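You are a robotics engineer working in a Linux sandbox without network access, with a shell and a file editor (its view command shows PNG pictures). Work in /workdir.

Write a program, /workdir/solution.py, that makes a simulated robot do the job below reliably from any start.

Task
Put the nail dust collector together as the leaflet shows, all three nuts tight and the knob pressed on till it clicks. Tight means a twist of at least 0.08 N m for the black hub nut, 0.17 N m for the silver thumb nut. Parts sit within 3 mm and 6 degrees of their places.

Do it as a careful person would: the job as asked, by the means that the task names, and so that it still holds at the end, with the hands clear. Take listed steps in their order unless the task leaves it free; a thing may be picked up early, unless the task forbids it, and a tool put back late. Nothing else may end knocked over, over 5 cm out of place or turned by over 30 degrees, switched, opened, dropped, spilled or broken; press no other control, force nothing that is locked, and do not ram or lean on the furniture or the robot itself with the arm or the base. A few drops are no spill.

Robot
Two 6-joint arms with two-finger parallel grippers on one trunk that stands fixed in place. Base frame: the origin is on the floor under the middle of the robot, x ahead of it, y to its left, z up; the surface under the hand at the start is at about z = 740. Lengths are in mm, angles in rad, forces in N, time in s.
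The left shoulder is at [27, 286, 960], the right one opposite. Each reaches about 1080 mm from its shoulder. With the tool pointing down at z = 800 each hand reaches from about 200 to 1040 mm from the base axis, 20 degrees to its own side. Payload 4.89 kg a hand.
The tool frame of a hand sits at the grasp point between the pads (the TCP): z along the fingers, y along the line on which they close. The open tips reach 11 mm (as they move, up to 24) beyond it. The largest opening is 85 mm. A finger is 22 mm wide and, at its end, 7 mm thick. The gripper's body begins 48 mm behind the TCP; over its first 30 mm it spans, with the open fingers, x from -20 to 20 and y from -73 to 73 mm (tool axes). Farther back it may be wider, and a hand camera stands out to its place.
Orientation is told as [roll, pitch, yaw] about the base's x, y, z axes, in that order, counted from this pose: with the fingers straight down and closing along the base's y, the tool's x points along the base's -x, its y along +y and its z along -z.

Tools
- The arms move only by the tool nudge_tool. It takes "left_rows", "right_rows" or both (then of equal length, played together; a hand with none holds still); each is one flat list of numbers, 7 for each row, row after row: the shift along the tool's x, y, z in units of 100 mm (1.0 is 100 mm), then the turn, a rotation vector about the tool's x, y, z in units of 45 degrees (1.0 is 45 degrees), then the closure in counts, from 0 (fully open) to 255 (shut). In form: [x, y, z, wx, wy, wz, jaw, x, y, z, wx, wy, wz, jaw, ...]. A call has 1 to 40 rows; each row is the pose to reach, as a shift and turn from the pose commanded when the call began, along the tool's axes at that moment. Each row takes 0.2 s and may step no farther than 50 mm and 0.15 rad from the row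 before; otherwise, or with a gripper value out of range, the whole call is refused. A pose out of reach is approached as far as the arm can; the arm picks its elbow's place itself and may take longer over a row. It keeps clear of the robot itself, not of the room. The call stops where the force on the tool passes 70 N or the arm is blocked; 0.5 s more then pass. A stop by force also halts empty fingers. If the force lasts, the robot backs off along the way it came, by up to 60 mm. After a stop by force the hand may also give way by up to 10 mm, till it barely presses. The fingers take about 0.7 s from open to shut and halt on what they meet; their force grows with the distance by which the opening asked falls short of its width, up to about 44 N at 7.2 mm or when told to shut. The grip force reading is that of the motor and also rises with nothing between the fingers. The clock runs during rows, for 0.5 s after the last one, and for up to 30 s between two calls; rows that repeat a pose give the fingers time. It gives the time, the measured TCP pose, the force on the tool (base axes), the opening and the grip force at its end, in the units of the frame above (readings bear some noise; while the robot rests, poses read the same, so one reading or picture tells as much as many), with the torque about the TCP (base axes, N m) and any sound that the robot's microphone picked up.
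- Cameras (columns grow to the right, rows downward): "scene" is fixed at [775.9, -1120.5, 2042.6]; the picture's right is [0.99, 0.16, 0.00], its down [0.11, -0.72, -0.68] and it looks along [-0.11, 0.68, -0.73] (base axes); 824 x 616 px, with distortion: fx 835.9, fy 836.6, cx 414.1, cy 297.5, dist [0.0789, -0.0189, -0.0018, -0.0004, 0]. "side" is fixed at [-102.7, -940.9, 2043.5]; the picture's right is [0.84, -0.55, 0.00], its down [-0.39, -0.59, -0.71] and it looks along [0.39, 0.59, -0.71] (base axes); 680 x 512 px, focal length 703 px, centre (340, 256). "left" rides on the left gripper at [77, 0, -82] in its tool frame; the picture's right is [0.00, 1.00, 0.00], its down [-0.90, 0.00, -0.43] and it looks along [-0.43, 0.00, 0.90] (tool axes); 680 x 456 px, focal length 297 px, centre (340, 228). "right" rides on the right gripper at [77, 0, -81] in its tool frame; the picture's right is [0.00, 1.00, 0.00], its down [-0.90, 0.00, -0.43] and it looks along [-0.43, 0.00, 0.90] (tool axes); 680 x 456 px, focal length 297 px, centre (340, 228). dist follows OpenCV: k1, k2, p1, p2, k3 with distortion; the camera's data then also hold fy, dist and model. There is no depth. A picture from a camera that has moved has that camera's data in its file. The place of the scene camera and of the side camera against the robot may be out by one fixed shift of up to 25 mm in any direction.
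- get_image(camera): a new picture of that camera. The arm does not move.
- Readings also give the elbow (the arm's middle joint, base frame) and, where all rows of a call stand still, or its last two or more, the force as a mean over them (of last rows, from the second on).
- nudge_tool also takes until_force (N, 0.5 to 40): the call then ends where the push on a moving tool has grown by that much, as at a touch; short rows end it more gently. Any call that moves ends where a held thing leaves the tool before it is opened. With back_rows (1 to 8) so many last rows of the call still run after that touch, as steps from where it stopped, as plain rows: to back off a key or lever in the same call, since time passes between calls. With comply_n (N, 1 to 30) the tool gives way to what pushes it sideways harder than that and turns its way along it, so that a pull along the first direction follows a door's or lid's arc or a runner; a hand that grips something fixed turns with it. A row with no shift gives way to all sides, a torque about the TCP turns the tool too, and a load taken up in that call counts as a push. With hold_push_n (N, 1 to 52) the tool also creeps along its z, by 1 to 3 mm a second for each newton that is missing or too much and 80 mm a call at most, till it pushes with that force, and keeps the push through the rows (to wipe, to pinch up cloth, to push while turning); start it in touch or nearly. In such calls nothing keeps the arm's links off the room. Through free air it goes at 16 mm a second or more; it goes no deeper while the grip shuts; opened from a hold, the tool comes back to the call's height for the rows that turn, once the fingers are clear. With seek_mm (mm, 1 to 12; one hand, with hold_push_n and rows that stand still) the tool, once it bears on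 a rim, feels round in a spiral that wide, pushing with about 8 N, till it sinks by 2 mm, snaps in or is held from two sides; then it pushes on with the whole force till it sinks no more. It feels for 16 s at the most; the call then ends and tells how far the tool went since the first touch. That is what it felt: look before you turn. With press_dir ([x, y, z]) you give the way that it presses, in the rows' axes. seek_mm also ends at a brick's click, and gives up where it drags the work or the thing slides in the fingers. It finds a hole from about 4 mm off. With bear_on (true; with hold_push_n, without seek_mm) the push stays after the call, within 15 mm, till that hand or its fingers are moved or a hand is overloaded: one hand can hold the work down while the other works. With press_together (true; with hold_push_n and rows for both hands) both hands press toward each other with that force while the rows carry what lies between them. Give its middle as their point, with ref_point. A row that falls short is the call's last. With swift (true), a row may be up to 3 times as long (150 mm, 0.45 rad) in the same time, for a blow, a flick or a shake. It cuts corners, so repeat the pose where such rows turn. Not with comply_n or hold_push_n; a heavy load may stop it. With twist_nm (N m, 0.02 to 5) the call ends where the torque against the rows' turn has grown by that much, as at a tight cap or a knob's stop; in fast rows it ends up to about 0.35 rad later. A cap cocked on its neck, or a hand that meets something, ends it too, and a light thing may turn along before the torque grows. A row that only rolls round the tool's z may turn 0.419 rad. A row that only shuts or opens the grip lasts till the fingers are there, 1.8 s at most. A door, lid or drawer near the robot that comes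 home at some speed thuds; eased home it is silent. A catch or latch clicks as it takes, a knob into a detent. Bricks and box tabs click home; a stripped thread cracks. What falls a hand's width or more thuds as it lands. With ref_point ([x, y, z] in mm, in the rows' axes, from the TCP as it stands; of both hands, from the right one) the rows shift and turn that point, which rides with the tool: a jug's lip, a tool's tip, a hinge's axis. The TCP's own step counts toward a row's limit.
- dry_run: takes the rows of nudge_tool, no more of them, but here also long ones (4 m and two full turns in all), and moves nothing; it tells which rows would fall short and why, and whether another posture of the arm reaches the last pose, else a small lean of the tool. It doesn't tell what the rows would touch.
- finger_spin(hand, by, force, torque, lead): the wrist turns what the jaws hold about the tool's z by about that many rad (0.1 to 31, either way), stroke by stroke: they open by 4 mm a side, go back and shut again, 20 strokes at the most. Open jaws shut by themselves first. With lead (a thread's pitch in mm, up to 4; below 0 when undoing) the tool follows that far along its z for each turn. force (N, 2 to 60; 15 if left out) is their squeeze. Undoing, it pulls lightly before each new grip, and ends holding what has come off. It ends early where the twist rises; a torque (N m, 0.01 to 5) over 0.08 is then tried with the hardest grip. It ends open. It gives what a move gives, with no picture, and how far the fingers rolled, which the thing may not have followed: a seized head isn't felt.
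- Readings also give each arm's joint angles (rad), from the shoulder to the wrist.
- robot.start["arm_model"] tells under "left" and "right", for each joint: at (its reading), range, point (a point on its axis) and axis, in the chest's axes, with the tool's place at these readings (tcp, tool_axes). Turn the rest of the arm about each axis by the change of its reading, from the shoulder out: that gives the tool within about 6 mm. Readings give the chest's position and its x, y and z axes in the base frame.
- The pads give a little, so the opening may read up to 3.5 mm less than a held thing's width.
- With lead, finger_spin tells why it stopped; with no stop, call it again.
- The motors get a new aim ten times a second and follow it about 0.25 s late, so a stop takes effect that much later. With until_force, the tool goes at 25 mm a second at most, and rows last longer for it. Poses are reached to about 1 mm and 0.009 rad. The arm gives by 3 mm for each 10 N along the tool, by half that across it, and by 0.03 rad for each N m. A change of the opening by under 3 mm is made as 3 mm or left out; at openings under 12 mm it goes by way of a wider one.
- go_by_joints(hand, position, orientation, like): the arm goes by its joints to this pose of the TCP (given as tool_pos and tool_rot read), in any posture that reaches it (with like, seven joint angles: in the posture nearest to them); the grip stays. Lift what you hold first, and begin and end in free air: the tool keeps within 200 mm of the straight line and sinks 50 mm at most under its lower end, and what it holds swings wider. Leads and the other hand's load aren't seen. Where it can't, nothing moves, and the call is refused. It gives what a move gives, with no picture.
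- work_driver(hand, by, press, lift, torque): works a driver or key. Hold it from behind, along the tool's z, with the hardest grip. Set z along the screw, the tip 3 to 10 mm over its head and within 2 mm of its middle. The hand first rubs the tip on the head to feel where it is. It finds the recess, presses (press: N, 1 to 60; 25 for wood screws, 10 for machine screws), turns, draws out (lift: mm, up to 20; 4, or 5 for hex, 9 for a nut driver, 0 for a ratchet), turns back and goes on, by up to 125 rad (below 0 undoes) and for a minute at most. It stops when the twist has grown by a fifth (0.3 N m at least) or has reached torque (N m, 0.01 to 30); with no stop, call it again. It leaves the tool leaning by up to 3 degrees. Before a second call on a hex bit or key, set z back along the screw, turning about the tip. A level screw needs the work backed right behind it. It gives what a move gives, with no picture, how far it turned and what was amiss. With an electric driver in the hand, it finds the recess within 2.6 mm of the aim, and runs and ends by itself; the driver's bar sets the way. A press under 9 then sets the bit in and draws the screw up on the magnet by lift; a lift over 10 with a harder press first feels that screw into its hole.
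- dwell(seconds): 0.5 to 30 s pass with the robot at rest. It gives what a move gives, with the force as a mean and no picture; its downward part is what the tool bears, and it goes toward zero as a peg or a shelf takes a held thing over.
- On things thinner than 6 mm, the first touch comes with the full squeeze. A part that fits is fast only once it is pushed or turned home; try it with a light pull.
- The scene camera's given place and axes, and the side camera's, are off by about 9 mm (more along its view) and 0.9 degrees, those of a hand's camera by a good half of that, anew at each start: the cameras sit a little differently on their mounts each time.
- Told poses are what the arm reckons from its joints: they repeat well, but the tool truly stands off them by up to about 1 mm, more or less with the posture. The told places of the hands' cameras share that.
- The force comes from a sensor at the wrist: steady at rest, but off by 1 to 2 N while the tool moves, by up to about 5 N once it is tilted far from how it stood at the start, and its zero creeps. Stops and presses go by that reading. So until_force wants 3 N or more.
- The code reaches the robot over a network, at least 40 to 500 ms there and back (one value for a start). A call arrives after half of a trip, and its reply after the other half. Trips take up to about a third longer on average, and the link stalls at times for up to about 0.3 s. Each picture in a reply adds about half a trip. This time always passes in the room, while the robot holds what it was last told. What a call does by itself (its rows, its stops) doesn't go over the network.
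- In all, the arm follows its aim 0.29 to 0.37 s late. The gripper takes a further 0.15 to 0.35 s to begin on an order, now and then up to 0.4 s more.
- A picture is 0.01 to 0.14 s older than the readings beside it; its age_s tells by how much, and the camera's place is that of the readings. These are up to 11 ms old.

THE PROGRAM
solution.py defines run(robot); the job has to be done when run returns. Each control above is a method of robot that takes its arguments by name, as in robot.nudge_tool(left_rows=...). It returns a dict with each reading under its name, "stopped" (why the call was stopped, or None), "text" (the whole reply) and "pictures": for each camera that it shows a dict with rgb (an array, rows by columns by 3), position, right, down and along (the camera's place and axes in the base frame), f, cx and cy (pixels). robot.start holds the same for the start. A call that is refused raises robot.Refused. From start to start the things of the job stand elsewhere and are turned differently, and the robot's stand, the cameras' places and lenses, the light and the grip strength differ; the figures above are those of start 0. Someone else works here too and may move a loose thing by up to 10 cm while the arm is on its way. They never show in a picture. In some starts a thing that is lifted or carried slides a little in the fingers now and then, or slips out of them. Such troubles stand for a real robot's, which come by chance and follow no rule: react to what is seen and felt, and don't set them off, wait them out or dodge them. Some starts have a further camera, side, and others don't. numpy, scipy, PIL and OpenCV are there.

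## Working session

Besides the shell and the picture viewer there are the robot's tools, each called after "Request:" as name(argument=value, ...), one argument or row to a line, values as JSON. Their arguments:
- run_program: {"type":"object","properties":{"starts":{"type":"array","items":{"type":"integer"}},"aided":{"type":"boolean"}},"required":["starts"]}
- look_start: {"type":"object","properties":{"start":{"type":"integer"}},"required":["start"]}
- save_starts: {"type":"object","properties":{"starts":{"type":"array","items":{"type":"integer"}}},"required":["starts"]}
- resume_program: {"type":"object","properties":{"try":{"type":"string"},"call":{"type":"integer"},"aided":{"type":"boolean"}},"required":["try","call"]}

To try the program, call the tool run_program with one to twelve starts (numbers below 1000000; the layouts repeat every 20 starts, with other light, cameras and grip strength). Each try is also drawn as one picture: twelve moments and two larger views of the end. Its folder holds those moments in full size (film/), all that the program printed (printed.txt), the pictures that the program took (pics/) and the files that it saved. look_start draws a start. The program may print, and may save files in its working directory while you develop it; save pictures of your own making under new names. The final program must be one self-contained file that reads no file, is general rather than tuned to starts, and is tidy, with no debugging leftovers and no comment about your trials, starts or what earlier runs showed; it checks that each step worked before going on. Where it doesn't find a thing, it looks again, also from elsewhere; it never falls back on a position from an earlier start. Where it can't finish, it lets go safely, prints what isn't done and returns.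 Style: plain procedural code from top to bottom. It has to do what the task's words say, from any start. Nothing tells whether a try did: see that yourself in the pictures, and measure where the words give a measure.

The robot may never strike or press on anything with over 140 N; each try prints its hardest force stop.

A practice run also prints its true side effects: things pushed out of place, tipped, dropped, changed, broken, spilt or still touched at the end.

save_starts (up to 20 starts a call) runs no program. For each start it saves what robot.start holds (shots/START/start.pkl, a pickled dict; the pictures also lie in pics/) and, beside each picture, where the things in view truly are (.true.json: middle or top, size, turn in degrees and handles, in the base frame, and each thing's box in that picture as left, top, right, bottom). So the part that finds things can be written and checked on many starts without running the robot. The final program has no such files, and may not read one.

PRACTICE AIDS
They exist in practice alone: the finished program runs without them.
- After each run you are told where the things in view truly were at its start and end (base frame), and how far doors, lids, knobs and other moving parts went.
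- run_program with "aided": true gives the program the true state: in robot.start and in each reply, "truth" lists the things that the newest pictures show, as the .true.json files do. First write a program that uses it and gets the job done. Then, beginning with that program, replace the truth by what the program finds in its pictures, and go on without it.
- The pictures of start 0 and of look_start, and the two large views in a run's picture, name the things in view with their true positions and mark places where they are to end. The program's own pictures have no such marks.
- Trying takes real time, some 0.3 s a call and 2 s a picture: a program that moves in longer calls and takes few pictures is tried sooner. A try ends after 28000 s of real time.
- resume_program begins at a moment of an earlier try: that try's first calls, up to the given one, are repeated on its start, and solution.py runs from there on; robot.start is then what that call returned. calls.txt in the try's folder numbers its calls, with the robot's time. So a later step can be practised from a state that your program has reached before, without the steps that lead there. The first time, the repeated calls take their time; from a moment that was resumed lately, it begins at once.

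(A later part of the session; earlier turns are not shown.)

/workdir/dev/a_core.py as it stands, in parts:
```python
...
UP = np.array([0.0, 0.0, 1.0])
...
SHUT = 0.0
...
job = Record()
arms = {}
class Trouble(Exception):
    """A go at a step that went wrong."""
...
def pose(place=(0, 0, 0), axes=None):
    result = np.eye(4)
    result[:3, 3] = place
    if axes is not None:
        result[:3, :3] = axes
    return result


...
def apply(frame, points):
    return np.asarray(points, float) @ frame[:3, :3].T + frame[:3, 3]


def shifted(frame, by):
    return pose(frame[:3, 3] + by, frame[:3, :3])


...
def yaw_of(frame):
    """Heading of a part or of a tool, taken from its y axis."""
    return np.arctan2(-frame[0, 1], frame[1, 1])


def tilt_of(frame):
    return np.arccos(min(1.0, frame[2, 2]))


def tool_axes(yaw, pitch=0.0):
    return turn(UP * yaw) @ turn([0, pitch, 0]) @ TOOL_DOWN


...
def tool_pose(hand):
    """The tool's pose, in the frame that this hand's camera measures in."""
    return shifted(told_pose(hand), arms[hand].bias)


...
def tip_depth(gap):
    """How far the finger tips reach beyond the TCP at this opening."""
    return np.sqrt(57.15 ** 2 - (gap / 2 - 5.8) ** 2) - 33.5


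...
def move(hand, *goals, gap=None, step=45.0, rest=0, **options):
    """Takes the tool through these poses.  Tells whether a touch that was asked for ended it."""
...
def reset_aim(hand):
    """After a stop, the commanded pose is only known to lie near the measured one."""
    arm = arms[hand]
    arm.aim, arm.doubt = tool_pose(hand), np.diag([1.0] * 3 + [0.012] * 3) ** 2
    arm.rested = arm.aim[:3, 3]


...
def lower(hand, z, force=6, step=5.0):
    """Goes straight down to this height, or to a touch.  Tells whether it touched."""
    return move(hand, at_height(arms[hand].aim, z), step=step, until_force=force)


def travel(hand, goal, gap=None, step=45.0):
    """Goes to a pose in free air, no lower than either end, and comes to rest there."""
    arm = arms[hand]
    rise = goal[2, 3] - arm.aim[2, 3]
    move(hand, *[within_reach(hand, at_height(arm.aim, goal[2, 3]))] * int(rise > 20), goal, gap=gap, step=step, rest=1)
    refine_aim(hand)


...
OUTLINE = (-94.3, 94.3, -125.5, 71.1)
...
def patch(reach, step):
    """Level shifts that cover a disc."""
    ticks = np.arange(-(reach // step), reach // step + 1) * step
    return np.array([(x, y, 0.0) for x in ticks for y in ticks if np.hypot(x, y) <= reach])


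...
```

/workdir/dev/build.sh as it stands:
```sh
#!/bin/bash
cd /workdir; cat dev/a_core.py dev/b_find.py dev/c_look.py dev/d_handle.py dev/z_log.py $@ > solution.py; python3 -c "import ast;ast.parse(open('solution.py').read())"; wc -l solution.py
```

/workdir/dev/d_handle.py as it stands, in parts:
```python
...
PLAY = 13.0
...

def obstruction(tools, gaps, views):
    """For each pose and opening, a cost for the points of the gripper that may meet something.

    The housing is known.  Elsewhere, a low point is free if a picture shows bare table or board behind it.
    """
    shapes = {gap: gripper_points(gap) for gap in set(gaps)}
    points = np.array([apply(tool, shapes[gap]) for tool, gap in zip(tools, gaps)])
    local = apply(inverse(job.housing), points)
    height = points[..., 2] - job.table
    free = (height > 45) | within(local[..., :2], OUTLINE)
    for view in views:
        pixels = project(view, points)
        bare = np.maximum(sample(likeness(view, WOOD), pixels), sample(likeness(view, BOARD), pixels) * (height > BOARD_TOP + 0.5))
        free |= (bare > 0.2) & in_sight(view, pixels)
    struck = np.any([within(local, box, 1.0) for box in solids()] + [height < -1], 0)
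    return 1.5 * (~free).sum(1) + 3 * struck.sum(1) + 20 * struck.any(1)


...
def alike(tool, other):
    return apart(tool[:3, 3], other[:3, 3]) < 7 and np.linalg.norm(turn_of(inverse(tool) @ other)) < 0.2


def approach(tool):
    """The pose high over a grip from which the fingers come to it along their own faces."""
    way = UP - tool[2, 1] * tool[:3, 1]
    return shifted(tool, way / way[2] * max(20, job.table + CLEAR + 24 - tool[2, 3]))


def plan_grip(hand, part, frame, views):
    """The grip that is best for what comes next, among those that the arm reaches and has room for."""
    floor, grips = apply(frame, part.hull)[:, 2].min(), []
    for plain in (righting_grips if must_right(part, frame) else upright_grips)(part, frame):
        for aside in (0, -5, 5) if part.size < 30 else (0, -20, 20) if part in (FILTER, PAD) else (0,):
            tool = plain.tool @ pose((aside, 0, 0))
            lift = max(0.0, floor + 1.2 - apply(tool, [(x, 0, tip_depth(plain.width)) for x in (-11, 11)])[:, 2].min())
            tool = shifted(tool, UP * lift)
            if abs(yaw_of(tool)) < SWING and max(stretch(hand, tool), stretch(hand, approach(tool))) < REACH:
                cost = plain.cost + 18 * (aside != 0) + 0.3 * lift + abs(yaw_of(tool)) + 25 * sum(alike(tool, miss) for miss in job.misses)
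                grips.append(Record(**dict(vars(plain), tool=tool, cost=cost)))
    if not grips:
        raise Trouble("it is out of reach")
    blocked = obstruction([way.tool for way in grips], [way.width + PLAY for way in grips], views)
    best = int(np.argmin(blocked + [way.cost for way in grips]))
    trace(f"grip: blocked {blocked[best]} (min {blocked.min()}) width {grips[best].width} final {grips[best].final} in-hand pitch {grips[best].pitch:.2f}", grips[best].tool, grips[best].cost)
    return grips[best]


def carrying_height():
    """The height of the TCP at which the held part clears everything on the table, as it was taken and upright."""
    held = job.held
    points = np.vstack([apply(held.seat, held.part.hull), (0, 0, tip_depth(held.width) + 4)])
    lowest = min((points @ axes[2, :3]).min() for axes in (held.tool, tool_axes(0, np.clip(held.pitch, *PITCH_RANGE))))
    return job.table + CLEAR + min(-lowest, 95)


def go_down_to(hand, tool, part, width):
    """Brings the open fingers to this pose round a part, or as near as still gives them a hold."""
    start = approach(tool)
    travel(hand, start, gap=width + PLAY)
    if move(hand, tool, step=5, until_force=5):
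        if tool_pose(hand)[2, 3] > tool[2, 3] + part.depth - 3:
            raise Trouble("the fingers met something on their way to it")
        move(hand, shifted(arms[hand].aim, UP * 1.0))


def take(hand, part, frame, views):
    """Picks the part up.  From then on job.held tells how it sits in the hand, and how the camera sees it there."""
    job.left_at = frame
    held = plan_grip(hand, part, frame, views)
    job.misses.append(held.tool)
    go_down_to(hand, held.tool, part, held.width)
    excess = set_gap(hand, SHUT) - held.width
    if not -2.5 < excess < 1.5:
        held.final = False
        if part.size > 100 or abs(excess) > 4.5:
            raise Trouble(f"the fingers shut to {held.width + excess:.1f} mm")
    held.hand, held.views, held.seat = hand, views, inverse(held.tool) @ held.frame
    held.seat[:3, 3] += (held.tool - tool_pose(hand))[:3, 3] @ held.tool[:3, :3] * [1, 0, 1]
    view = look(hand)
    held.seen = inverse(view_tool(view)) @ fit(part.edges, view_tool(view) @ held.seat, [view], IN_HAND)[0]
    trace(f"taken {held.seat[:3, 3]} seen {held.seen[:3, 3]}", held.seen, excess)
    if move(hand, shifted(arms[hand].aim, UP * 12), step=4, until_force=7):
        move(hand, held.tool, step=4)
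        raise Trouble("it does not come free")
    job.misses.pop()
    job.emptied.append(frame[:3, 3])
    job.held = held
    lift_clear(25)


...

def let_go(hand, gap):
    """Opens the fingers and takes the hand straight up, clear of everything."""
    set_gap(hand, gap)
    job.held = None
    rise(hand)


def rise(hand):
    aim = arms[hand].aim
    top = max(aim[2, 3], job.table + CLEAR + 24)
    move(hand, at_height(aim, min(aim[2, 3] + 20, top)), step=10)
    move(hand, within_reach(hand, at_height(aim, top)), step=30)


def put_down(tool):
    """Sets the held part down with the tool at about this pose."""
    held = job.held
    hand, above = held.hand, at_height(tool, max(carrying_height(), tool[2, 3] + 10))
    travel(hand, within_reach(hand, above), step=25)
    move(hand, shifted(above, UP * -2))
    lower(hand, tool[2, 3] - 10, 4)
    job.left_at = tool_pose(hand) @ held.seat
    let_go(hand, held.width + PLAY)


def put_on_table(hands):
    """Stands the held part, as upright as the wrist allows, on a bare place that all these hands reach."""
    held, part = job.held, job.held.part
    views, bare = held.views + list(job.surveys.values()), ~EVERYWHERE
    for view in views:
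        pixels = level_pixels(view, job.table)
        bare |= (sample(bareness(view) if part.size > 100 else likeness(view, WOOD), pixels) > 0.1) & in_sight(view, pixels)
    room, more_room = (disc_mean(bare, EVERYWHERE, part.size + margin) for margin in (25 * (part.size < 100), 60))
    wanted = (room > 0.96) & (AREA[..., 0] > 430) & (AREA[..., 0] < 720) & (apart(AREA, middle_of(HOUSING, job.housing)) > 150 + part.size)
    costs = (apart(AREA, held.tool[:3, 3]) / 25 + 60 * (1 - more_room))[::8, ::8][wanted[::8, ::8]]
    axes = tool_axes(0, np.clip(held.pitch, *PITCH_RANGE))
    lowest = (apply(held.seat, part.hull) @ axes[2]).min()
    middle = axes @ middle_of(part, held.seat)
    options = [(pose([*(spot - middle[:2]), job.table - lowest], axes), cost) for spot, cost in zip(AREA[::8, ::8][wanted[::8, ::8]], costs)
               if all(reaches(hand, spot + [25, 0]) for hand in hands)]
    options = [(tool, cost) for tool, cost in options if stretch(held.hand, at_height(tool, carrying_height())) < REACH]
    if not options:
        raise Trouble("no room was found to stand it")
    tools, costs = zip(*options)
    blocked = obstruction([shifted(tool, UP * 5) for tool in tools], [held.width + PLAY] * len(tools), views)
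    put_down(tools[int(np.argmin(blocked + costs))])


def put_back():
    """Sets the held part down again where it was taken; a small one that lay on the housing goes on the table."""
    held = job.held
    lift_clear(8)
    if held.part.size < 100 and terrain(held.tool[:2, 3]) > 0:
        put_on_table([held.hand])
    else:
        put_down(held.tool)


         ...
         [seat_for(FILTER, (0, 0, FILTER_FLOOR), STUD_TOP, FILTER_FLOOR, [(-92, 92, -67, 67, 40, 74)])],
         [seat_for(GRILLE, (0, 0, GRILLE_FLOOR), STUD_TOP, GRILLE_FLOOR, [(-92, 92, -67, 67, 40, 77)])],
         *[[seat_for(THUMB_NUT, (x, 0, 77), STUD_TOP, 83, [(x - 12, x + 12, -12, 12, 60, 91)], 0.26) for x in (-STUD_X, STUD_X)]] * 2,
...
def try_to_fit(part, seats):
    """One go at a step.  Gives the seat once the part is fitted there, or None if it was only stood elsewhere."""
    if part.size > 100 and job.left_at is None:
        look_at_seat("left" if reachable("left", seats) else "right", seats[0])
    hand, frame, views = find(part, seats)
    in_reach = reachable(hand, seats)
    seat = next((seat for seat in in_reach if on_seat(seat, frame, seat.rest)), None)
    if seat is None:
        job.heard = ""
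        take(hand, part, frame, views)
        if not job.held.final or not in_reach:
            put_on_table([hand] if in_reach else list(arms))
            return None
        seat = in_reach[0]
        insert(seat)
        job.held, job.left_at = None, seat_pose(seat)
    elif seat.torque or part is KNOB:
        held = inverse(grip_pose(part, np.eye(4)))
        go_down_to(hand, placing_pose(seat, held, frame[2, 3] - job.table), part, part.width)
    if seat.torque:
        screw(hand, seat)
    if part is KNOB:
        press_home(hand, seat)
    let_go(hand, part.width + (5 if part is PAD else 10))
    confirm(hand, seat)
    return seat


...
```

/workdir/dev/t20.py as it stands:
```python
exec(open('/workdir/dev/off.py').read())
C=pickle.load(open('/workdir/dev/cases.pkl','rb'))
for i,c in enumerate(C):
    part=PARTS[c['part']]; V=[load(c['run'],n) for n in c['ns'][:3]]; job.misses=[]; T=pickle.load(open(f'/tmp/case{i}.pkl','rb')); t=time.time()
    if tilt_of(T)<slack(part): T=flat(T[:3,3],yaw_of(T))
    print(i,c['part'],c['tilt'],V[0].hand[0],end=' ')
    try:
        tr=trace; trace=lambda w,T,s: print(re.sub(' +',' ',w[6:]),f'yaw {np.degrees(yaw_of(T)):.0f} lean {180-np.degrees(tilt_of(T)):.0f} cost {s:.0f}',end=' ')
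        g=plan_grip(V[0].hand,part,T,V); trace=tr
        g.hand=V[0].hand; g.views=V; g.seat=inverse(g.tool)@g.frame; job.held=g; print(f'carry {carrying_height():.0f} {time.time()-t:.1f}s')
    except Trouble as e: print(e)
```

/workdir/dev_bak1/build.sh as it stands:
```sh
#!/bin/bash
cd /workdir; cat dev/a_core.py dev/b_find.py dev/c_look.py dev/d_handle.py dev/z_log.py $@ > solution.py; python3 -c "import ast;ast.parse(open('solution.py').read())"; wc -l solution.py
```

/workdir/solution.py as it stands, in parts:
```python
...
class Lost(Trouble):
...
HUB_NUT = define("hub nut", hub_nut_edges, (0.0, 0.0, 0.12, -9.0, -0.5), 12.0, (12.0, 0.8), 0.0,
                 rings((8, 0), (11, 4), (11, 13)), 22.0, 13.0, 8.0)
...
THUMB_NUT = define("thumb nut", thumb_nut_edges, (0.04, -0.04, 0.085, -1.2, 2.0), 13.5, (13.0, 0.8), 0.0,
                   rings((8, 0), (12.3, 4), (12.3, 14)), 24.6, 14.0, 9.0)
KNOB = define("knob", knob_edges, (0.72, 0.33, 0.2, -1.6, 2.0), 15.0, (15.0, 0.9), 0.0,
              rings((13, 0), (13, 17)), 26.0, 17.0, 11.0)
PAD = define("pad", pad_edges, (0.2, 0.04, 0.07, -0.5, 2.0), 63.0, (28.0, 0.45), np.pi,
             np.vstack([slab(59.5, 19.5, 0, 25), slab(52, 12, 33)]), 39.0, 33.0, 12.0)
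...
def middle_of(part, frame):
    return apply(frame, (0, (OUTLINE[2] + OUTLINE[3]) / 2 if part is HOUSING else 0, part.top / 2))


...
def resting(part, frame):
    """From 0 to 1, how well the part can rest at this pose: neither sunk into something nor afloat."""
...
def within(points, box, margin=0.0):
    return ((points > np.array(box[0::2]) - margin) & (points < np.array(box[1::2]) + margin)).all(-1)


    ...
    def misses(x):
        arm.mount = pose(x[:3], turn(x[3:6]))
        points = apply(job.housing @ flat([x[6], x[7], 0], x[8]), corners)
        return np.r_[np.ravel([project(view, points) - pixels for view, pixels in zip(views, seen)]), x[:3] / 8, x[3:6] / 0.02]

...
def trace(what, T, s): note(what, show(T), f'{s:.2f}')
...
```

```bash
cd /workdir; python3 - <<'E'
p='dev/a_core.py'; s=open(p).read()
s=s.replace("np.arccos(min(1.0, frame[2, 2]))","np.arccos(np.clip(frame[2, 2], -1, 1))")
open(p,'w').write(s)
p='dev/d_handle.py'; s=open(p).read()
s=s.replace('''def obstruction(tools, gaps, views):
    """For each pose and opening, a cost for the points of the gripper that may meet something.

    The housing is known.  Elsewhere, a low point is free if a picture shows bare table or board behind it.
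    """''','''def obstruction(tools, gaps, views=()):
    """For each pose and opening, a cost for the points of the gripper that may meet something.

    The housing is known.  With pictures, a low point elsewhere is free only if one shows bare table or board behind it.
    """''')
s=s.replace("free = (height > 45) | within(local[..., :2], OUTLINE)","free = (height > 45) | within(local[..., :2], OUTLINE) | (not views)")
old=s[s.index("                cost = plain.cost + 18"):s.index("def carrying_height(")]
new='''                cost = plain.cost + 18 * (aside != 0) + 0.3 * lift + abs(yaw_of(tool)) + 25 * sum(alike(tool, miss) for miss in job.misses)
                grips += [Record(**dict(vars(plain), tool=tool, gap=plain.width + play, cost=cost + 2 * (PLAY - play))) for play in (PLAY, 6)]
    if not grips:
        raise Trouble("it is out of reach")
    blocked = obstruction([way.tool for way in grips], [way.gap for way in grips], views * (part.size < 100))
    best = int(np.argmin(blocked + [way.cost for way in grips]))
    trace(f"grip: blocked {blocked[best]} (min {blocked.min()}) gap {grips[best].gap} final {grips[best].final} in-hand pitch {grips[best].pitch:.2f}", grips[best].tool, grips[best].cost)
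    return grips[best]


def drag_clear(hand, way):
    """Draws a part to where there is room for this grip, with the shut finger tips on its top."""
    part, shifts = way.part, patch(30, 6)
    costs = obstruction([shifted(way.tool, shift) for shift in shifts], [way.width + PLAY + 8] * len(shifts))
    shift = shifts[np.argmin(costs + [np.linalg.norm(shift) + 300 * (1 - resting(part, shifted(way.frame, shift))) for shift in shifts])]
    top = [*middle_of(part, way.frame)[:2], apply(way.frame, part.hull)[:, 2].max() + tip_depth(SHUT)]
    tools = [pose(top, tool_axes(yaw)) for yaw in np.radians([0, 30, -30, 60, -60, 90])]
    tool = tools[int(np.argmin(obstruction(tools, [SHUT] * len(tools))))]
    trace(f"drag {shift}", tool, 0)
    travel(hand, approach(tool), gap=SHUT)
    lower(hand, tool[2, 3] - 10, 4)
    move(hand, shifted(arms[hand].aim, shift), step=3, hold_push_n=5)
    reset_aim(hand)
    job.left_at = shifted(way.frame, shift)
    rise(hand)


'''
s=s.replace(old,new)
old=s[s.index("def go_down_to("):s.index("    excess = set_gap")]
new='''def go_down_to(hand, tool, part, gap):
    """Brings the open fingers to this pose round a part, or as near as still gives them a hold."""
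    travel(hand, approach(tool), gap=gap)
    if move(hand, tool, step=5, until_force=5):
        if tool_pose(hand)[2, 3] > tool[2, 3] + part.depth - 3:
            raise Trouble("the fingers met something on their way to it")
        move(hand, shifted(arms[hand].aim, UP * 1.0))


def take(hand, part, frame, views):
    """Picks the part up.  From then on job.held tells how it sits in the hand, and how the camera sees it there."""
    job.left_at = frame
    held = plan_grip(hand, part, frame, views)
    job.misses.append(held.tool)
    if len(job.misses) % 2 == 0 and part in (HUB_NUT, THUMB_NUT, KNOB, PAD) and obstruction([held.tool], [held.gap]).any():
        drag_clear(hand, held)
        raise Trouble("it lay too close to the housing, and was drawn aside")
    go_down_to(hand, held.tool, part, held.gap)
'''
s=s.replace(old,new)
s=s.replace("frame[2, 3] - job.table), part, part.width)","frame[2, 3] - job.table), part, part.width + 10)")
s=s.replace('''def put_down(tool):
    """Sets the held part down with the tool at about this pose."""''','''def put_down(tool, gap):
    """Sets the held part down with the tool at about this pose, and opens to this gap."""''')
s=s.replace("let_go(hand, held.width + PLAY)","let_go(hand, gap)")
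s=s.replace("put_down(tools[int(np.argmin(blocked + costs))])","put_down(tools[int(np.argmin(blocked + costs))], held.width + PLAY)")
s=s.replace("put_down(held.tool)","put_down(held.tool, held.gap)")
open(p,'w').write(s)
E
sed -i 's/g.hand=V\[0\].hand;/g.hand=V[0].hand;/' dev/t20.py; python3 dev/t20.py | grep -E "^(3|13|14|19|20|29|32|33|36|39|40) "; bash dev/build.sh; grep -n "def recover" -A16 solution.py
```

```text
3 hub nut 170 l blocked 0.0 (min 0.0) gap 35.0 final False in-hand pitch -2.14 yaw -109 lean 57 cost 43 carry 876 0.3s
13 filter 0 l blocked 0.0 (min 0.0) gap 25.0 final True in-hand pitch 0.00 yaw -6 lean 0 cost 0 carry 879 0.0s
14 grille 23 l blocked 0.0 (min 0.0) gap 24.0 final True in-hand pitch 0.00 yaw 31 lean 23 cost 1 carry 910 0.0s
19 thumb nut 90 l blocked 15.0 (min 15.0) gap 37.6 final False in-hand pitch -1.55 yaw 91 lean 39 cost 17 carry 874 0.1s
20 filter 24 l blocked 0.0 (min 0.0) gap 25.0 final True in-hand pitch -0.30 yaw -0 lean 7 cost 23 carry 905 0.0s
29 pad 0 l blocked 0.0 (min 0.0) gap 52.0 final True in-hand pitch 0.00 yaw 79 lean 4 cost 1 carry 888 0.1s
32 pad 0 r blocked 0.0 (min 0.0) gap 52.0 final True in-hand pitch 0.00 yaw -14 lean 0 cost 0 carry 887 0.1s
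33 pad 11 r blocked 0.0 (min 0.0) gap 52.0 final True in-hand pitch 0.00 yaw -8 lean 11 cost 0 carry 890 0.1s
36 pad 15 r blocked 147.5 (min 114.5) gap 52.0 final True in-hand pitch 0.00 yaw 13 lean 15 cost 0 carry 894 0.1s
39 pad 0 r blocked 0.0 (min 0.0) gap 52.0 final True in-hand pitch 0.00 yaw -83 lean 0 cost 1 carry 887 0.1s
40 pad 0 r blocked 0.0 (min 0.0) gap 52.0 final True in-hand pitch 0.00 yaw -81 lean 4 cost 1 carry 888 0.1s
1659 solution.py
1320:def recover():
1321-    """After a trouble: puts back what is held, and gets the working hand clear."""
1322-    if job.held and still_held():
1323-        try:
1324-            put_back()
1325-        except Trouble as trouble:
1326-            print(f"{job.held.part.name}: {trouble}")
1327-    if job.held:
1328-        job.left_at = tool_pose(job.held.hand) @ job.held.seat
1329-    for hand in arms:
1330-        if not arms[hand].parked and arms[hand].gap < OPEN:
1331-            let_go(hand, min(OPEN, max(arms[hand].gap, reading(hand, "finger_gap") + 9)))
1332-
1333-
1334-# ---------------------------------------------------------------- fitting
1335-# A seat: the part's final place in the housing's frame, the height of its underside as it first meets its
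1336-# peg or recess, and the height to which it then slips.  torque: what a nut is tightened to.
```

```bash
cd /workdir; sed -i 's/\[(-92, 92, -67, 67, 40, 77)\]/[(-92, 92, -67, 67, 40, 77), (-5, 5, -18, 18, 40, 92)]/' dev/d_handle.py; bash dev/build.sh
```

```text
1659 solution.py
```

Request:
run_program(
  starts=[44,65,67,48,50,51,55,56,57,58,59,41],
  aided=true,
)

```text
start 44: the program ran to its end; ended at 1261 s after 714 calls; force stops 0; side effects: none; picture: runs/010_start44/film.png
truly, at the start (base frame, mm): collector housing middle [699.0, 156.0, 784.0], turned -101.0 degrees; fan motor middle [617.0, -80.0, 768.0], turned -58.0 degrees; fan wheel middle [750.0, -50.0, 756.0], turned -90.0 degrees; pleated filter middle [838.0, 395.0, 758.0], turned -90.0 degrees; grille middle [632.0, 408.0, 757.0], turned -134.0 degrees; wrist pad middle [871.0, -75.0, 763.0], turned -113.0 degrees; black hub nut middle [625.0, -151.0, 754.0], turned -158.0 degrees; silver thumb nut middle [722.0, -170.0, 755.0], turned -43.0 degrees; silver thumb nut middle [799.0, -168.0, 755.0], turned 11.0 degrees; speed knob middle [633.0, -205.0, 748.0], turned 66.0 degrees; parts board middle [760.0, 395.0, 744.0], turned -90.0 degrees; parts board middle [730.0, -85.0, 744.0], turned -90.0 degrees; purple towel middle [768.0, 664.0, 763.0], its own corners [[690.0, 728.0, 743.0], [762.0, 611.0, 742.0], [879.0, 607.0, 743.0], [734.0, 746.0, 751.0]], 25% lying open
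truly, at the end (base frame, mm): collector housing middle [699.0, 156.0, 784.0], turned -101.0 degrees; fan motor middle [725.0, 151.0, 768.0], turned -102.0 degrees; fan wheel middle [725.0, 151.0, 770.0], turned -154.0 degrees; pleated filter middle [726.0, 151.0, 804.0], turned -101.0 degrees; grille middle [726.0, 152.0, 823.0], turned -101.0 degrees; wrist pad middle [633.0, 192.0, 803.0], turned -101.0 degrees; black hub nut middle [725.0, 151.0, 785.0], turned -160.0 degrees; silver thumb nut middle [740.0, 228.0, 824.0], turned -110.0 degrees; silver thumb nut middle [711.0, 75.0, 824.0], turned 4.0 degrees; speed knob middle [618.0, 104.0, 803.0], turned -115.0 degrees; parts board middle [760.0, 395.0, 744.0], turned -90.0 degrees; purple towel middle [768.0, 664.0, 763.0], its own corners [[690.0, 728.0, 743.0], [762.0, 611.0, 742.0], [879.0, 607.0, 743.0], [734.0, 746.0, 751.0]], 25% lying open
#49 t84 motor: fitted
#74 t125 fan: fitted
#125 t246 hub nut: fitted
#153 t298 filter: fitted
#205 t370 grille: it would not go in
#227 t408 grille: it slipped out of the fingers
#278 t476 grille: it would not go in
#336 t559 grille: it would not go in
#394 t640 grille: it would not go in
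#415 t676 grille: it slipped out of the fingers
#465 t745 grille: fitted
#526 t886 thumb nut: fitted
#574 t1011 thumb nut: fitted
#588 t1040 knob: it slipped out of the fingers
#683 t1203 knob: fitted
#713 t1256 pad: fitted
#713 t1256 The dust collector is put together.
#714 t1261 real 5799 cpu 45

start 65: the program ran to its end; ended at 1304 s after 837 calls; force stops 0; side effects: dust grille is still touched; picture: runs/010_start65/film.png
truly, at the start (base frame, mm): collector housing middle [631.0, 61.0, 784.0], turned -11.0 degrees; fan motor middle [522.0, -117.0, 768.0], turned -90.0 degrees; fan wheel middle [650.0, -150.0, 756.0], turned -90.0 degrees; pleated filter middle [734.0, 302.0, 758.0], turned -91.0 degrees; grille middle [519.0, 325.0, 757.0], turned -39.0 degrees; wrist pad middle [733.0, -165.0, 764.0], turned -90.0 degrees; black hub nut middle [547.0, -304.0, 751.0], turned -5.0 degrees; silver thumb nut middle [605.0, -253.0, 755.0], turned 90.0 degrees; silver thumb nut middle [737.0, -345.0, 747.0], turned -127.0 degrees; speed knob middle [615.0, -299.0, 753.0], turned 77.0 degrees; parts board middle [630.0, -185.0, 744.0], turned -90.0 degrees; parts board middle [656.0, 304.0, 744.0], turned -91.0 degrees; dust collector leaflet middle [916.0, -49.0, 873.0], turned -89.0 degrees
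truly, at the end (base frame, mm): collector housing middle [631.0, 60.0, 784.0], turned -11.0 degrees; fan motor middle [636.0, 87.0, 768.0], turned -102.0 degrees; fan wheel middle [636.0, 87.0, 770.0], turned -108.0 degrees; pleated filter middle [635.0, 87.0, 804.0], turned -11.0 degrees; grille middle [525.0, 327.0, 757.0], turned -38.0 degrees; wrist pad middle [733.0, -165.0, 764.0], turned -90.0 degrees; black hub nut middle [636.0, 87.0, 785.0], turned -137.0 degrees; silver thumb nut middle [605.0, -253.0, 755.0], turned 90.0 degrees; silver thumb nut middle [737.0, -345.0, 747.0], turned -127.0 degrees; speed knob middle [615.0, -299.0, 753.0], turned 77.0 degrees; parts board middle [656.0, 304.0, 744.0], turned -91.0 degrees; purple towel middle [668.0, 564.0, 763.0], its own corners [[590.0, 628.0, 743.0], [662.0, 511.0, 742.0], [779.0, 507.0, 743.0], [634.0, 646.0, 751.0]], 25% lying open; parts board middle [630.0, -185.0, 744.0], turned -90.0 degrees
#49 t82 motor: fitted
#74 t123 fan: fitted
#106 t189 hub nut: the fingers shut to 0.0 mm
#163 t319 hub nut: fitted
#191 t369 filter: fitted
#243 t440 grille: it would not go in
#270 t484 grille: the fingers shut to 0.0 mm
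#287 t514 grille: the fingers shut to 0.0 mm
#304 t544 grille: the fingers shut to 0.0 mm
#369 t657 grille: it would not go in
#427 t736 grille: it would not go in
#485 t817 grille: it would not go in
#543 t896 grille: it would not go in
#601 t976 grille: it would not go in
#659 t1055 grille: it would not go in
#717 t1135 grille: it would not go in
#775 t1215 grille: it would not go in
#833 t1294 grille: it would not go in
#837 t1304   File "solution.py", line 1629, in send |     if job.reply['clock'] > DEV.cap: raise TimeoutError('dev time cap') |                                      ^^^^^^^^^^^^^^^^^^^^^^^^^^^^^^^^^^ | TimeoutError: dev time cap
#837 t1304 real 5353 cpu 70

start 67: the program ran to its end; ended at 1049 s after 458 calls; force stops 0; side effects: none; picture: runs/010_start67/film.png
truly, at the start (base frame, mm): collector housing middle [737.0, 171.0, 784.0], turned -86.0 degrees; fan motor middle [577.0, -53.0, 768.0], turned -57.0 degrees; fan wheel middle [692.0, -49.0, 756.0], turned -79.0 degrees; pleated filter middle [777.0, 404.0, 758.0], turned -87.0 degrees; grille middle [569.0, 432.0, 757.0], turned 165.0 degrees; wrist pad middle [803.0, -164.0, 764.0], turned 82.0 degrees; black hub nut middle [597.0, -108.0, 754.0], turned 101.0 degrees; silver thumb nut middle [668.0, -158.0, 755.0], turned 101.0 degrees; silver thumb nut middle [741.0, -169.0, 755.0], turned 112.0 degrees; speed knob middle [574.0, -203.0, 756.0], turned 104.0 degrees; parts board middle [699.0, 400.0, 744.0], turned -87.0 degrees; parts board middle [679.0, -86.0, 744.0], turned -79.0 degrees
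truly, at the end (base frame, mm): collector housing middle [737.0, 171.0, 784.0], turned -86.0 degrees; fan motor middle [764.0, 173.0, 768.0], turned -88.0 degrees; fan wheel middle [763.0, 172.0, 770.0], turned -136.0 degrees; pleated filter middle [764.0, 173.0, 804.0], turned -86.0 degrees; grille middle [764.0, 172.0, 823.0], turned 94.0 degrees; wrist pad middle [664.0, 191.0, 803.0], turned -86.0 degrees; black hub nut middle [764.0, 173.0, 785.0], turned 103.0 degrees; silver thumb nut middle [759.0, 250.0, 824.0], turned 96.0 degrees; silver thumb nut middle [769.0, 95.0, 824.0], turned 39.0 degrees; speed knob middle [671.0, 100.0, 803.0], turned 108.0 degrees; parts board middle [699.0, 400.0, 744.0], turned -87.0 degrees; purple towel middle [718.0, 664.0, 763.0], its own corners [[640.0, 728.0, 743.0], [712.0, 611.0, 742.0], [829.0, 607.0, 743.0], [684.0, 746.0, 751.0]], 25% lying open
#66 t146 motor: fitted
#91 t196 fan: fitted
#142 t337 hub nut: fitted
#169 t392 filter: fitted
#196 t450 grille: fitted
#251 t604 thumb nut: fitted
#302 t755 thumb nut: fitted
#340 t827 knob: fitted
#366 t879 pad: the pad is not seen in its place
#422 t975 pad: it would not go in
#457 t1045 pad: fitted
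#457 t1045 The dust collector is put together.
#458 t1049 real 4946 cpu 32

start 48: the program ran to its end; ended at 819 s after 390 calls; force stops 0; side effects: none; picture: runs/010_start48/film.png
truly, at the start (base frame, mm): collector housing middle [645.0, 61.0, 784.0], turned 177.0 degrees; fan motor middle [653.0, -179.0, 768.0], turned 175.0 degrees; fan wheel middle [751.0, -159.0, 756.0], turned -89.0 degrees; pleated filter middle [841.0, 314.0, 758.0], turned 82.0 degrees; grille middle [621.0, 319.0, 757.0], turned -81.0 degrees; wrist pad middle [874.0, -153.0, 763.0], turned -63.0 degrees; black hub nut middle [634.0, -307.0, 750.0], turned -156.0 degrees; silver thumb nut middle [707.0, -262.0, 755.0], turned 91.0 degrees; silver thumb nut middle [839.0, -273.0, 755.0], turned 137.0 degrees; speed knob middle [618.0, -243.0, 756.0], turned -118.0 degrees; parts board middle [760.0, 295.0, 744.0], turned -90.0 degrees; parts board middle [731.0, -194.0, 744.0], turned -89.0 degrees
truly, at the end (base frame, mm): collector housing middle [644.0, 60.0, 784.0], turned 177.0 degrees; fan motor middle [642.0, 33.0, 768.0], turned 176.0 degrees; fan wheel middle [642.0, 33.0, 770.0], turned -118.0 degrees; pleated filter middle [642.0, 32.0, 804.0], turned 177.0 degrees; grille middle [642.0, 33.0, 823.0], turned -3.0 degrees; wrist pad middle [670.0, 130.0, 803.0], turned -3.0 degrees; black hub nut middle [642.0, 33.0, 785.0], turned 120.0 degrees; silver thumb nut middle [720.0, 29.0, 824.0], turned 82.0 degrees; silver thumb nut middle [564.0, 37.0, 824.0], turned 129.0 degrees; speed knob middle [581.0, 133.0, 803.0], turned -31.0 degrees; purple towel middle [768.0, 564.0, 763.0], its own corners [[690.0, 628.0, 743.0], [762.0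, 511.0, 742.0], [879.0, 507.0, 743.0], [734.0, 646.0, 751.0]], 25% lying open; parts board middle [760.0, 295.0, 744.0], turned -90.0 degrees
#49 t88 motor: fitted
#74 t133 fan: fitted
#146 t304 hub nut: fitted
#174 t359 filter: fitted
#203 t408 grille: fitted
#255 t543 thumb nut: fitted
#304 t666 thumb nut: fitted
#342 t725 knob: fitted
#389 t814 pad: fitted
#389 t814 The dust collector is put together.
#390 t819 real 3919 cpu 30

start 50: the program ran to its end; ended at 771 s after 344 calls; force stops 0; side effects: none; picture: runs/010_start50/film.png
truly, at the start (base frame, mm): collector housing middle [652.0, 67.0, 784.0], turned -91.0 degrees; fan motor middle [595.0, -123.0, 768.0], turned -90.0 degrees; fan wheel middle [700.0, -150.0, 756.0], turned -90.0 degrees; pleated filter middle [788.0, 295.0, 758.0], turned -90.0 degrees; grille middle [599.0, 324.0, 757.0], turned 116.0 degrees; wrist pad middle [823.0, -120.0, 763.0], turned 62.0 degrees; black hub nut middle [567.0, -213.0, 754.0], turned 57.0 degrees; silver thumb nut middle [655.0, -253.0, 755.0], turned 90.0 degrees; silver thumb nut middle [753.0, -242.0, 755.0], turned -120.0 degrees; speed knob middle [616.0, -171.0, 756.0], turned -88.0 degrees; parts board middle [680.0, -185.0, 744.0], turned -90.0 degrees; parts board middle [710.0, 295.0, 744.0], turned -90.0 degrees
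truly, at the end (base frame, mm): collector housing middle [652.0, 66.0, 784.0], turned -92.0 degrees; fan motor middle [679.0, 66.0, 768.0], turned 177.0 degrees; fan wheel middle [679.0, 65.0, 770.0], turned -155.0 degrees; pleated filter middle [680.0, 65.0, 804.0], turned -92.0 degrees; grille middle [679.0, 65.0, 823.0], turned 88.0 degrees; wrist pad middle [582.0, 92.0, 803.0], turned 88.0 degrees; black hub nut middle [679.0, 66.0, 785.0], turned 61.0 degrees; silver thumb nut middle [677.0, -12.0, 824.0], turned 80.0 degrees; silver thumb nut middle [681.0, 144.0, 824.0], turned -135.0 degrees; speed knob middle [580.0, 2.0, 803.0], turned -89.0 degrees; purple towel middle [718.0, 564.0, 763.0], its own corners [[640.0, 628.0, 743.0], [712.0, 511.0, 742.0], [829.0, 507.0, 743.0], [684.0, 646.0, 751.0]], 25% lying open; parts board middle [710.0, 295.0, 744.0], turned -90.0 degrees; parts board middle [680.0, -185.0, 744.0], turned -90.0 degrees
#49 t95 motor: fitted
#74 t141 fan: fitted
#123 t271 hub nut: fitted
#151 t330 filter: fitted
#178 t380 grille: fitted
#229 t518 thumb nut: fitted
#277 t651 thumb nut: fitted
#314 t713 knob: fitted
#343 t766 pad: fitted
#343 t766 The dust collector is put together.
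#344 t771 real 3844 cpu 24

start 51: the program ran to its end; ended at 532 s after 241 calls; force stops 0; side effects: none; picture: runs/010_start51/film.png
truly, at the start (base frame, mm): collector housing middle [599.0, 38.0, 784.0], turned -94.0 degrees; fan motor middle [545.0, -123.0, 768.0], turned -90.0 degrees; fan wheel middle [650.0, -150.0, 756.0], turned -90.0 degrees; pleated filter middle [729.0, 277.0, 758.0], turned -89.0 degrees; grille middle [517.0, 298.0, 757.0], turned 88.0 degrees; wrist pad middle [733.0, -165.0, 764.0], turned -90.0 degrees; black hub nut middle [614.0, -303.0, 751.0], turned -6.0 degrees; silver thumb nut middle [600.0, -243.0, 755.0], turned 44.0 degrees; silver thumb nut middle [693.0, -272.0, 755.0], turned 43.0 degrees; speed knob middle [536.0, -186.0, 756.0], turned -91.0 degrees; parts board middle [651.0, 276.0, 744.0], turned -89.0 degrees; parts board middle [630.0, -185.0, 744.0], turned -90.0 degrees
truly, at the end (base frame, mm): collector housing middle [599.0, 38.0, 784.0], turned -94.0 degrees; fan motor middle [626.0, 37.0, 768.0], turned -94.0 degrees; fan wheel middle [627.0, 37.0, 770.0], turned -12.0 degrees; pleated filter middle [729.0, 277.0, 758.0], turned -89.0 degrees; grille middle [517.0, 298.0, 757.0], turned 88.0 degrees; wrist pad middle [733.0, -165.0, 764.0], turned -90.0 degrees; black hub nut middle [614.0, -303.0, 751.0], turned -6.0 degrees; silver thumb nut middle [600.0, -243.0, 755.0], turned 44.0 degrees; silver thumb nut middle [693.0, -272.0, 755.0], turned 43.0 degrees; speed knob middle [536.0, -186.0, 756.0], turned -91.0 degrees; purple towel middle [668.0, 564.0, 763.0], its own corners [[590.0, 628.0, 743.0], [662.0, 511.0, 742.0], [779.0, 507.0, 743.0], [633.0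, 646.0, 751.0]], 25% lying open; parts board middle [651.0, 276.0, 744.0], turned -89.0 degrees; parts board middle [630.0, -185.0, 744.0], turned -90.0 degrees
#37 t78 motor: it slipped out of the fingers
#57 t142 motor: it slipped out of the fingers
#89 t220 motor: fitted
#115 t275 fan: fitted
#240 t529 Stopped: the hub nut was not found.  Not done: hub nut, filter, grille, thumb nut, thumb nut, knob, pad
#241 t532 real 1575 cpu 85

start 55: the program ran to its end; ended at 778 s after 385 calls; force stops 0; side effects: none; picture: runs/010_start55/film.png
truly, at the start (base frame, mm): collector housing middle [647.0, 47.0, 784.0], turned -81.0 degrees; fan motor middle [545.0, -123.0, 768.0], turned -90.0 degrees; fan wheel middle [650.0, -150.0, 756.0], turned -90.0 degrees; pleated filter middle [738.0, 295.0, 758.0], turned -90.0 degrees; grille middle [520.0, 322.0, 757.0], turned -60.0 degrees; wrist pad middle [765.0, -144.0, 764.0], turned -103.0 degrees; black hub nut middle [552.0, -302.0, 746.0], turned -76.0 degrees; silver thumb nut middle [605.0, -253.0, 755.0], turned 90.0 degrees; silver thumb nut middle [654.0, -332.0, 747.0], turned -135.0 degrees; speed knob middle [543.0, -184.0, 756.0], turned 24.0 degrees; parts board middle [630.0, -185.0, 744.0], turned -90.0 degrees; parts board middle [660.0, 295.0, 744.0], turned -90.0 degrees
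truly, at the end (base frame, mm): collector housing middle [647.0, 46.0, 784.0], turned -81.0 degrees; fan motor middle [674.0, 51.0, 768.0], turned -82.0 degrees; fan wheel middle [673.0, 51.0, 770.0], turned -154.0 degrees; pleated filter middle [674.0, 50.0, 804.0], turned -81.0 degrees; grille middle [674.0, 50.0, 823.0], turned -80.0 degrees; wrist pad middle [574.0, 58.0, 803.0], turned 100.0 degrees; black hub nut middle [674.0, 51.0, 785.0], turned -3.0 degrees; silver thumb nut middle [661.0, 128.0, 824.0], turned 78.0 degrees; silver thumb nut middle [686.0, -26.0, 824.0], turned -146.0 degrees; speed knob middle [589.0, -30.0, 803.0], turned 33.0 degrees; purple towel middle [668.0, 564.0, 763.0], its own corners [[590.0, 628.0, 743.0], [662.0, 511.0, 742.0], [779.0, 507.0, 743.0], [633.0, 646.0, 751.0]], 25% lying open; parts board middle [660.0, 295.0, 744.0], turned -90.0 degrees; parts board middle [630.0, -185.0, 744.0], turned -90.0 degrees
#49 t85 motor: fitted
#57 t102 fan: the fingers met something on their way to it
#89 t153 fan: fitted
#138 t277 hub nut: fitted
#166 t330 filter: fitted
#193 t376 grille: fitted
#243 t506 thumb nut: fitted
#296 t637 thumb nut: fitted
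#331 t690 knob: fitted
#384 t773 pad: fitted
#384 t773 The dust collector is put together.
#385 t778 real 3891 cpu 25

start 56: the program ran to its end; ended at 743 s after 346 calls; force stops 0; side effects: none; picture: runs/010_start56/film.png
truly, at the start (base frame, mm): collector housing middle [648.0, 151.0, 784.0], turned 81.0 degrees; fan motor middle [545.0, -23.0, 768.0], turned -90.0 degrees; fan wheel middle [650.0, -50.0, 756.0], turned -90.0 degrees; pleated filter middle [738.0, 395.0, 758.0], turned -90.0 degrees; grille middle [516.0, 447.0, 757.0], turned -89.0 degrees; wrist pad middle [754.0, -90.0, 764.0], turned 70.0 degrees; black hub nut middle [545.0, -90.0, 754.0], turned 90.0 degrees; silver thumb nut middle [618.0, -137.0, 755.0], turned -85.0 degrees; silver thumb nut middle [691.0, -206.0, 747.0], turned 167.0 degrees; speed knob middle [623.0, -186.0, 756.0], turned -64.0 degrees; parts board middle [660.0, 395.0, 744.0], turned -90.0 degrees; parts board middle [630.0, -85.0, 744.0], turned -90.0 degrees
truly, at the end (base frame, mm): collector housing middle [647.0, 150.0, 784.0], turned 81.0 degrees; fan motor middle [620.0, 155.0, 768.0], turned -101.0 degrees; fan wheel middle [620.0, 155.0, 770.0], turned -153.0 degrees; pleated filter middle [619.0, 155.0, 804.0], turned -99.0 degrees; grille middle [620.0, 156.0, 823.0], turned -99.0 degrees; wrist pad middle [713.0, 115.0, 803.0], turned 81.0 degrees; black hub nut middle [620.0, 155.0, 785.0], turned 88.0 degrees; silver thumb nut middle [633.0, 232.0, 824.0], turned -150.0 degrees; silver thumb nut middle [608.0, 78.0, 824.0], turned -174.0 degrees; speed knob middle [727.0, 204.0, 803.0], turned -74.0 degrees; parts board middle [660.0, 395.0, 744.0], turned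 -90.0 degrees; purple towel middle [668.0, 664.0, 763.0], its own corners [[590.0, 728.0, 743.0], [662.0, 611.0, 742.0], [779.0, 607.0, 743.0], [634.0, 746.0, 751.0]], 25% lying open
#49 t89 motor: fitted
#74 t132 fan: fitted
#122 t256 hub nut: fitted
#152 t313 filter: fitted
#182 t365 grille: fitted
#232 t497 thumb nut: fitted
#282 t628 thumb nut: fitted
#319 t692 knob: fitted
#345 t738 pad: fitted
#345 t738 The dust collector is put together.
#346 t743 real 3906 cpu 23

start 57: the program ran to its end; ended at 775 s after 374 calls; force stops 0; side effects: none; picture: runs/010_start57/film.png
truly, at the start (base frame, mm): collector housing middle [618.0, 73.0, 784.0], turned -88.0 degrees; fan motor middle [539.0, -132.0, 768.0], turned 0.0 degrees; fan wheel middle [639.0, -112.0, 756.0], turned 10.0 degrees; pleated filter middle [713.0, 305.0, 758.0], turned 63.0 degrees; grille middle [524.0, 291.0, 757.0], turned 90.0 degrees; wrist pad middle [775.0, -154.0, 761.0], turned 92.0 degrees; black hub nut middle [528.0, -303.0, 746.0], turned -169.0 degrees; silver thumb nut middle [574.0, -253.0, 755.0], turned 15.0 degrees; silver thumb nut middle [743.0, -253.0, 755.0], turned -171.0 degrees; speed knob middle [544.0, -194.0, 756.0], turned -83.0 degrees; parts board middle [630.0, -185.0, 744.0], turned -90.0 degrees; parts board middle [654.0, 299.0, 744.0], turned -93.0 degrees
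truly, at the end (base frame, mm): collector housing middle [617.0, 73.0, 784.0], turned -88.0 degrees; fan motor middle [644.0, 74.0, 768.0], turned 1.0 degrees; fan wheel middle [644.0, 74.0, 770.0], turned -40.0 degrees; pleated filter middle [645.0, 74.0, 804.0], turned 92.0 degrees; grille middle [644.0, 75.0, 823.0], turned 92.0 degrees; wrist pad middle [546.0, 96.0, 803.0], turned 92.0 degrees; black hub nut middle [644.0, 74.0, 785.0], turned -96.0 degrees; silver thumb nut middle [642.0, 152.0, 824.0], turned -57.0 degrees; silver thumb nut middle [647.0, -4.0, 824.0], turned 180.0 degrees; speed knob middle [550.0, 5.0, 803.0], turned -78.0 degrees; purple towel middle [668.0, 564.0, 763.0], its own corners [[590.0, 628.0, 743.0], [662.0, 511.0, 742.0], [779.0, 507.0, 743.0], [634.0, 646.0, 751.0]], 25% lying open; parts board middle [654.0, 299.0, 744.0], turned -93.0 degrees; parts board middle [630.0, -185.0, 744.0], turned -90.0 degrees
#49 t88 motor: fitted
#74 t133 fan: fitted
#125 t263 hub nut: fitted
#153 t319 filter: fitted
#180 t365 grille: fitted
#230 t494 thumb nut: fitted
#280 t623 thumb nut: fitted
#341 t714 knob: fitted
#373 t770 pad: fitted
#373 t770 The dust collector is put together.
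#374 t775 real 3956 cpu 24

start 58: the program ran to its end; ended at 755 s after 371 calls; force stops 0; side effects: none; picture: runs/010_start58/film.png
truly, at the start (base frame, mm): collector housing middle [734.0, -2.0, 784.0], turned -81.0 degrees; fan motor middle [645.0, -173.0, 768.0], turned -90.0 degrees; fan wheel middle [750.0, -200.0, 756.0], turned -90.0 degrees; pleated filter middle [830.0, 293.0, 758.0], turned -91.0 degrees; grille middle [627.0, 300.0, 757.0], turned -78.0 degrees; wrist pad middle [833.0, -215.0, 764.0], turned -90.0 degrees; black hub nut middle [615.0, -286.0, 754.0], turned 128.0 degrees; silver thumb nut middle [722.0, -325.0, 755.0], turned 68.0 degrees; silver thumb nut middle [743.0, -384.0, 747.0], turned -129.0 degrees; speed knob middle [626.0, -350.0, 753.0], turned 118.0 degrees; parts board middle [730.0, -235.0, 744.0], turned -90.0 degrees; parts board middle [752.0, 294.0, 744.0], turned -91.0 degrees; purple towel middle [768.0, 514.0, 763.0], its own corners [[690.0, 578.0, 743.0], [762.0, 461.0, 742.0], [879.0, 457.0, 743.0], [734.0, 596.0, 751.0]], 25% lying open
truly, at the end (base frame, mm): collector housing middle [734.0, -2.0, 784.0], turned -81.0 degrees; fan motor middle [760.0, 2.0, 768.0], turned -82.0 degrees; fan wheel middle [761.0, 2.0, 770.0], turned -33.0 degrees; pleated filter middle [761.0, 3.0, 804.0], turned -81.0 degrees; grille middle [761.0, 3.0, 823.0], turned -81.0 degrees; wrist pad middle [660.0, 12.0, 803.0], turned 99.0 degrees; black hub nut middle [760.0, 2.0, 785.0], turned 127.0 degrees; silver thumb nut middle [773.0, -75.0, 824.0], turned 53.0 degrees; silver thumb nut middle [748.0, 79.0, 824.0], turned -145.0 degrees; speed knob middle [675.0, -78.0, 803.0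], turned -148.0 degrees; purple towel middle [768.0, 514.0, 763.0], its own corners [[690.0, 578.0, 743.0], [762.0, 461.0, 742.0], [879.0, 457.0, 743.0], [734.0, 596.0, 751.0]], 25% lying open; parts board middle [752.0, 294.0, 744.0], turned -91.0 degrees; parts board middle [730.0, -235.0, 744.0], turned -90.0 degrees
#49 t83 motor: fitted
#74 t125 fan: fitted
#122 t246 hub nut: fitted
#150 t299 filter: fitted
#177 t344 grille: fitted
#229 t472 thumb nut: fitted
#285 t610 thumb nut: fitted
#343 t705 knob: fitted
#370 t751 pad: fitted
#370 t751 The dust collector is put together.
#371 t755 real 3788 cpu 26

start 59: the program ran to its end; ended at 1273 s after 543 calls; force stops 0; side effects: none; picture: runs/010_start59/film.png
truly, at the start (base frame, mm): collector housing middle [627.0, -5.0, 784.0], turned 99.0 degrees; fan motor middle [595.0, -173.0, 768.0], turned -90.0 degrees; fan wheel middle [700.0, -200.0, 756.0], turned -90.0 degrees; pleated filter middle [776.0, 245.0, 758.0], turned -91.0 degrees; grille middle [616.0, 279.0, 757.0], turned 97.0 degrees; wrist pad middle [783.0, -215.0, 764.0], turned -90.0 degrees; black hub nut middle [595.0, -240.0, 754.0], turned 90.0 degrees; silver thumb nut middle [655.0, -303.0, 755.0], turned 90.0 degrees; silver thumb nut middle [762.0, -325.0, 755.0], turned 109.0 degrees; speed knob middle [574.0, -349.0, 753.0], turned 169.0 degrees; parts board middle [698.0, 247.0, 744.0], turned -91.0 degrees; parts board middle [680.0, -235.0, 744.0], turned -90.0 degrees
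truly, at the end (base frame, mm): collector housing middle [625.0, -6.0, 784.0], turned 99.0 degrees; fan motor middle [599.0, -10.0, 768.0], turned -83.0 degrees; fan wheel middle [599.0, -10.0, 770.0], turned -153.0 degrees; pleated filter middle [598.0, -11.0, 804.0], turned -81.0 degrees; grille middle [598.0, -11.0, 823.0], turned 99.0 degrees; wrist pad middle [697.0, -20.0, 803.0], turned -81.0 degrees; black hub nut middle [599.0, -10.0, 785.0], turned 90.0 degrees; silver thumb nut middle [610.0, -87.0, 824.0], turned 52.0 degrees; silver thumb nut middle [587.0, 67.0, 824.0], turned 26.0 degrees; speed knob middle [684.0, 70.0, 803.0], turned -94.0 degrees; purple towel middle [718.0, 514.0, 763.0], its own corners [[640.0, 578.0, 743.0], [712.0, 461.0, 742.0], [829.0, 457.0, 743.0], [683.0, 596.0, 751.0]], 25% lying open; parts board middle [680.0, -235.0, 744.0], turned -90.0 degrees; parts board middle [698.0, 247.0, 744.0], turned -91.0 degrees
#49 t109 motor: fitted
#74 t162 fan: fitted
#122 t303 hub nut: fitted
#151 t372 filter: fitted
#203 t470 grille: it would not go in
#227 t522 grille: the housing is not where it was
#248 t571 grille: the fingers shut to 0.0 mm
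#281 t638 grille: fitted
#333 t790 thumb nut: fitted
#397 t977 thumb nut: fitted
#458 t1110 knob: fitted
#483 t1162 pad: the pad is not seen in its place
#542 t1267 pad: fitted
#542 t1267 The dust collector is put together.
#543 t1272 real 5835 cpu 36

start 41: the program ran to its end; ended at 779 s after 378 calls; force stops 0; side effects: none; picture: runs/010_start41/film.png
truly, at the start (base frame, mm): collector housing middle [726.0, 46.0, 784.0], turned -88.0 degrees; fan motor middle [645.0, -123.0, 768.0], turned -90.0 degrees; fan wheel middle [750.0, -150.0, 756.0], turned -90.0 degrees; pleated filter middle [840.0, 360.0, 758.0], turned -96.0 degrees; grille middle [625.0, 328.0, 757.0], turned -30.0 degrees; wrist pad middle [833.0, -165.0, 764.0], turned -90.0 degrees; black hub nut middle [660.0, -170.0, 754.0], turned 80.0 degrees; silver thumb nut middle [700.0, -266.0, 755.0], turned 75.0 degrees; silver thumb nut middle [748.0, -347.0, 747.0], turned -94.0 degrees; speed knob middle [643.0, -303.0, 748.0], turned 42.0 degrees; parts board middle [759.0, 298.0, 744.0], turned -90.0 degrees; parts board middle [730.0, -185.0, 744.0], turned -90.0 degrees; dust collector leaflet middle [1037.0, 39.0, 873.0], turned -90.0 degrees
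truly, at the end (base frame, mm): collector housing middle [725.0, 45.0, 784.0], turned -88.0 degrees; fan motor middle [752.0, 46.0, 768.0], turned 1.0 degrees; fan wheel middle [752.0, 46.0, 770.0], turned -146.0 degrees; pleated filter middle [753.0, 46.0, 804.0], turned -88.0 degrees; grille middle [753.0, 47.0, 823.0], turned -88.0 degrees; wrist pad middle [653.0, 68.0, 803.0], turned -88.0 degrees; black hub nut middle [752.0, 46.0, 785.0], turned 85.0 degrees; silver thumb nut middle [750.0, 124.0, 824.0], turned 66.0 degrees; silver thumb nut middle [755.0, -32.0, 824.0], turned -114.0 degrees; speed knob middle [658.0, -23.0, 803.0], turned -45.0 degrees; purple towel middle [768.0, 564.0, 763.0], its own corners [[690.0, 628.0, 743.0], [762.0, 511.0, 742.0], [879.0, 507.0, 743.0], [733.0, 646.0, 751.0]], 25% lying open; parts board middle [759.0, 298.0, 744.0], turned -90.0 degrees
#50 t91 motor: fitted
#59 t110 fan: the fingers shut to 0.0 mm
#91 t162 fan: fitted
#139 t283 hub nut: fitted
#167 t338 filter: fitted
#194 t385 grille: fitted
#258 t531 thumb nut: fitted
#306 t657 thumb nut: fitted
#341 t715 knob: fitted
#377 t774 pad: fitted
#377 t774 The dust collector is put together.
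#378 t779 real 3964 cpu 25
```

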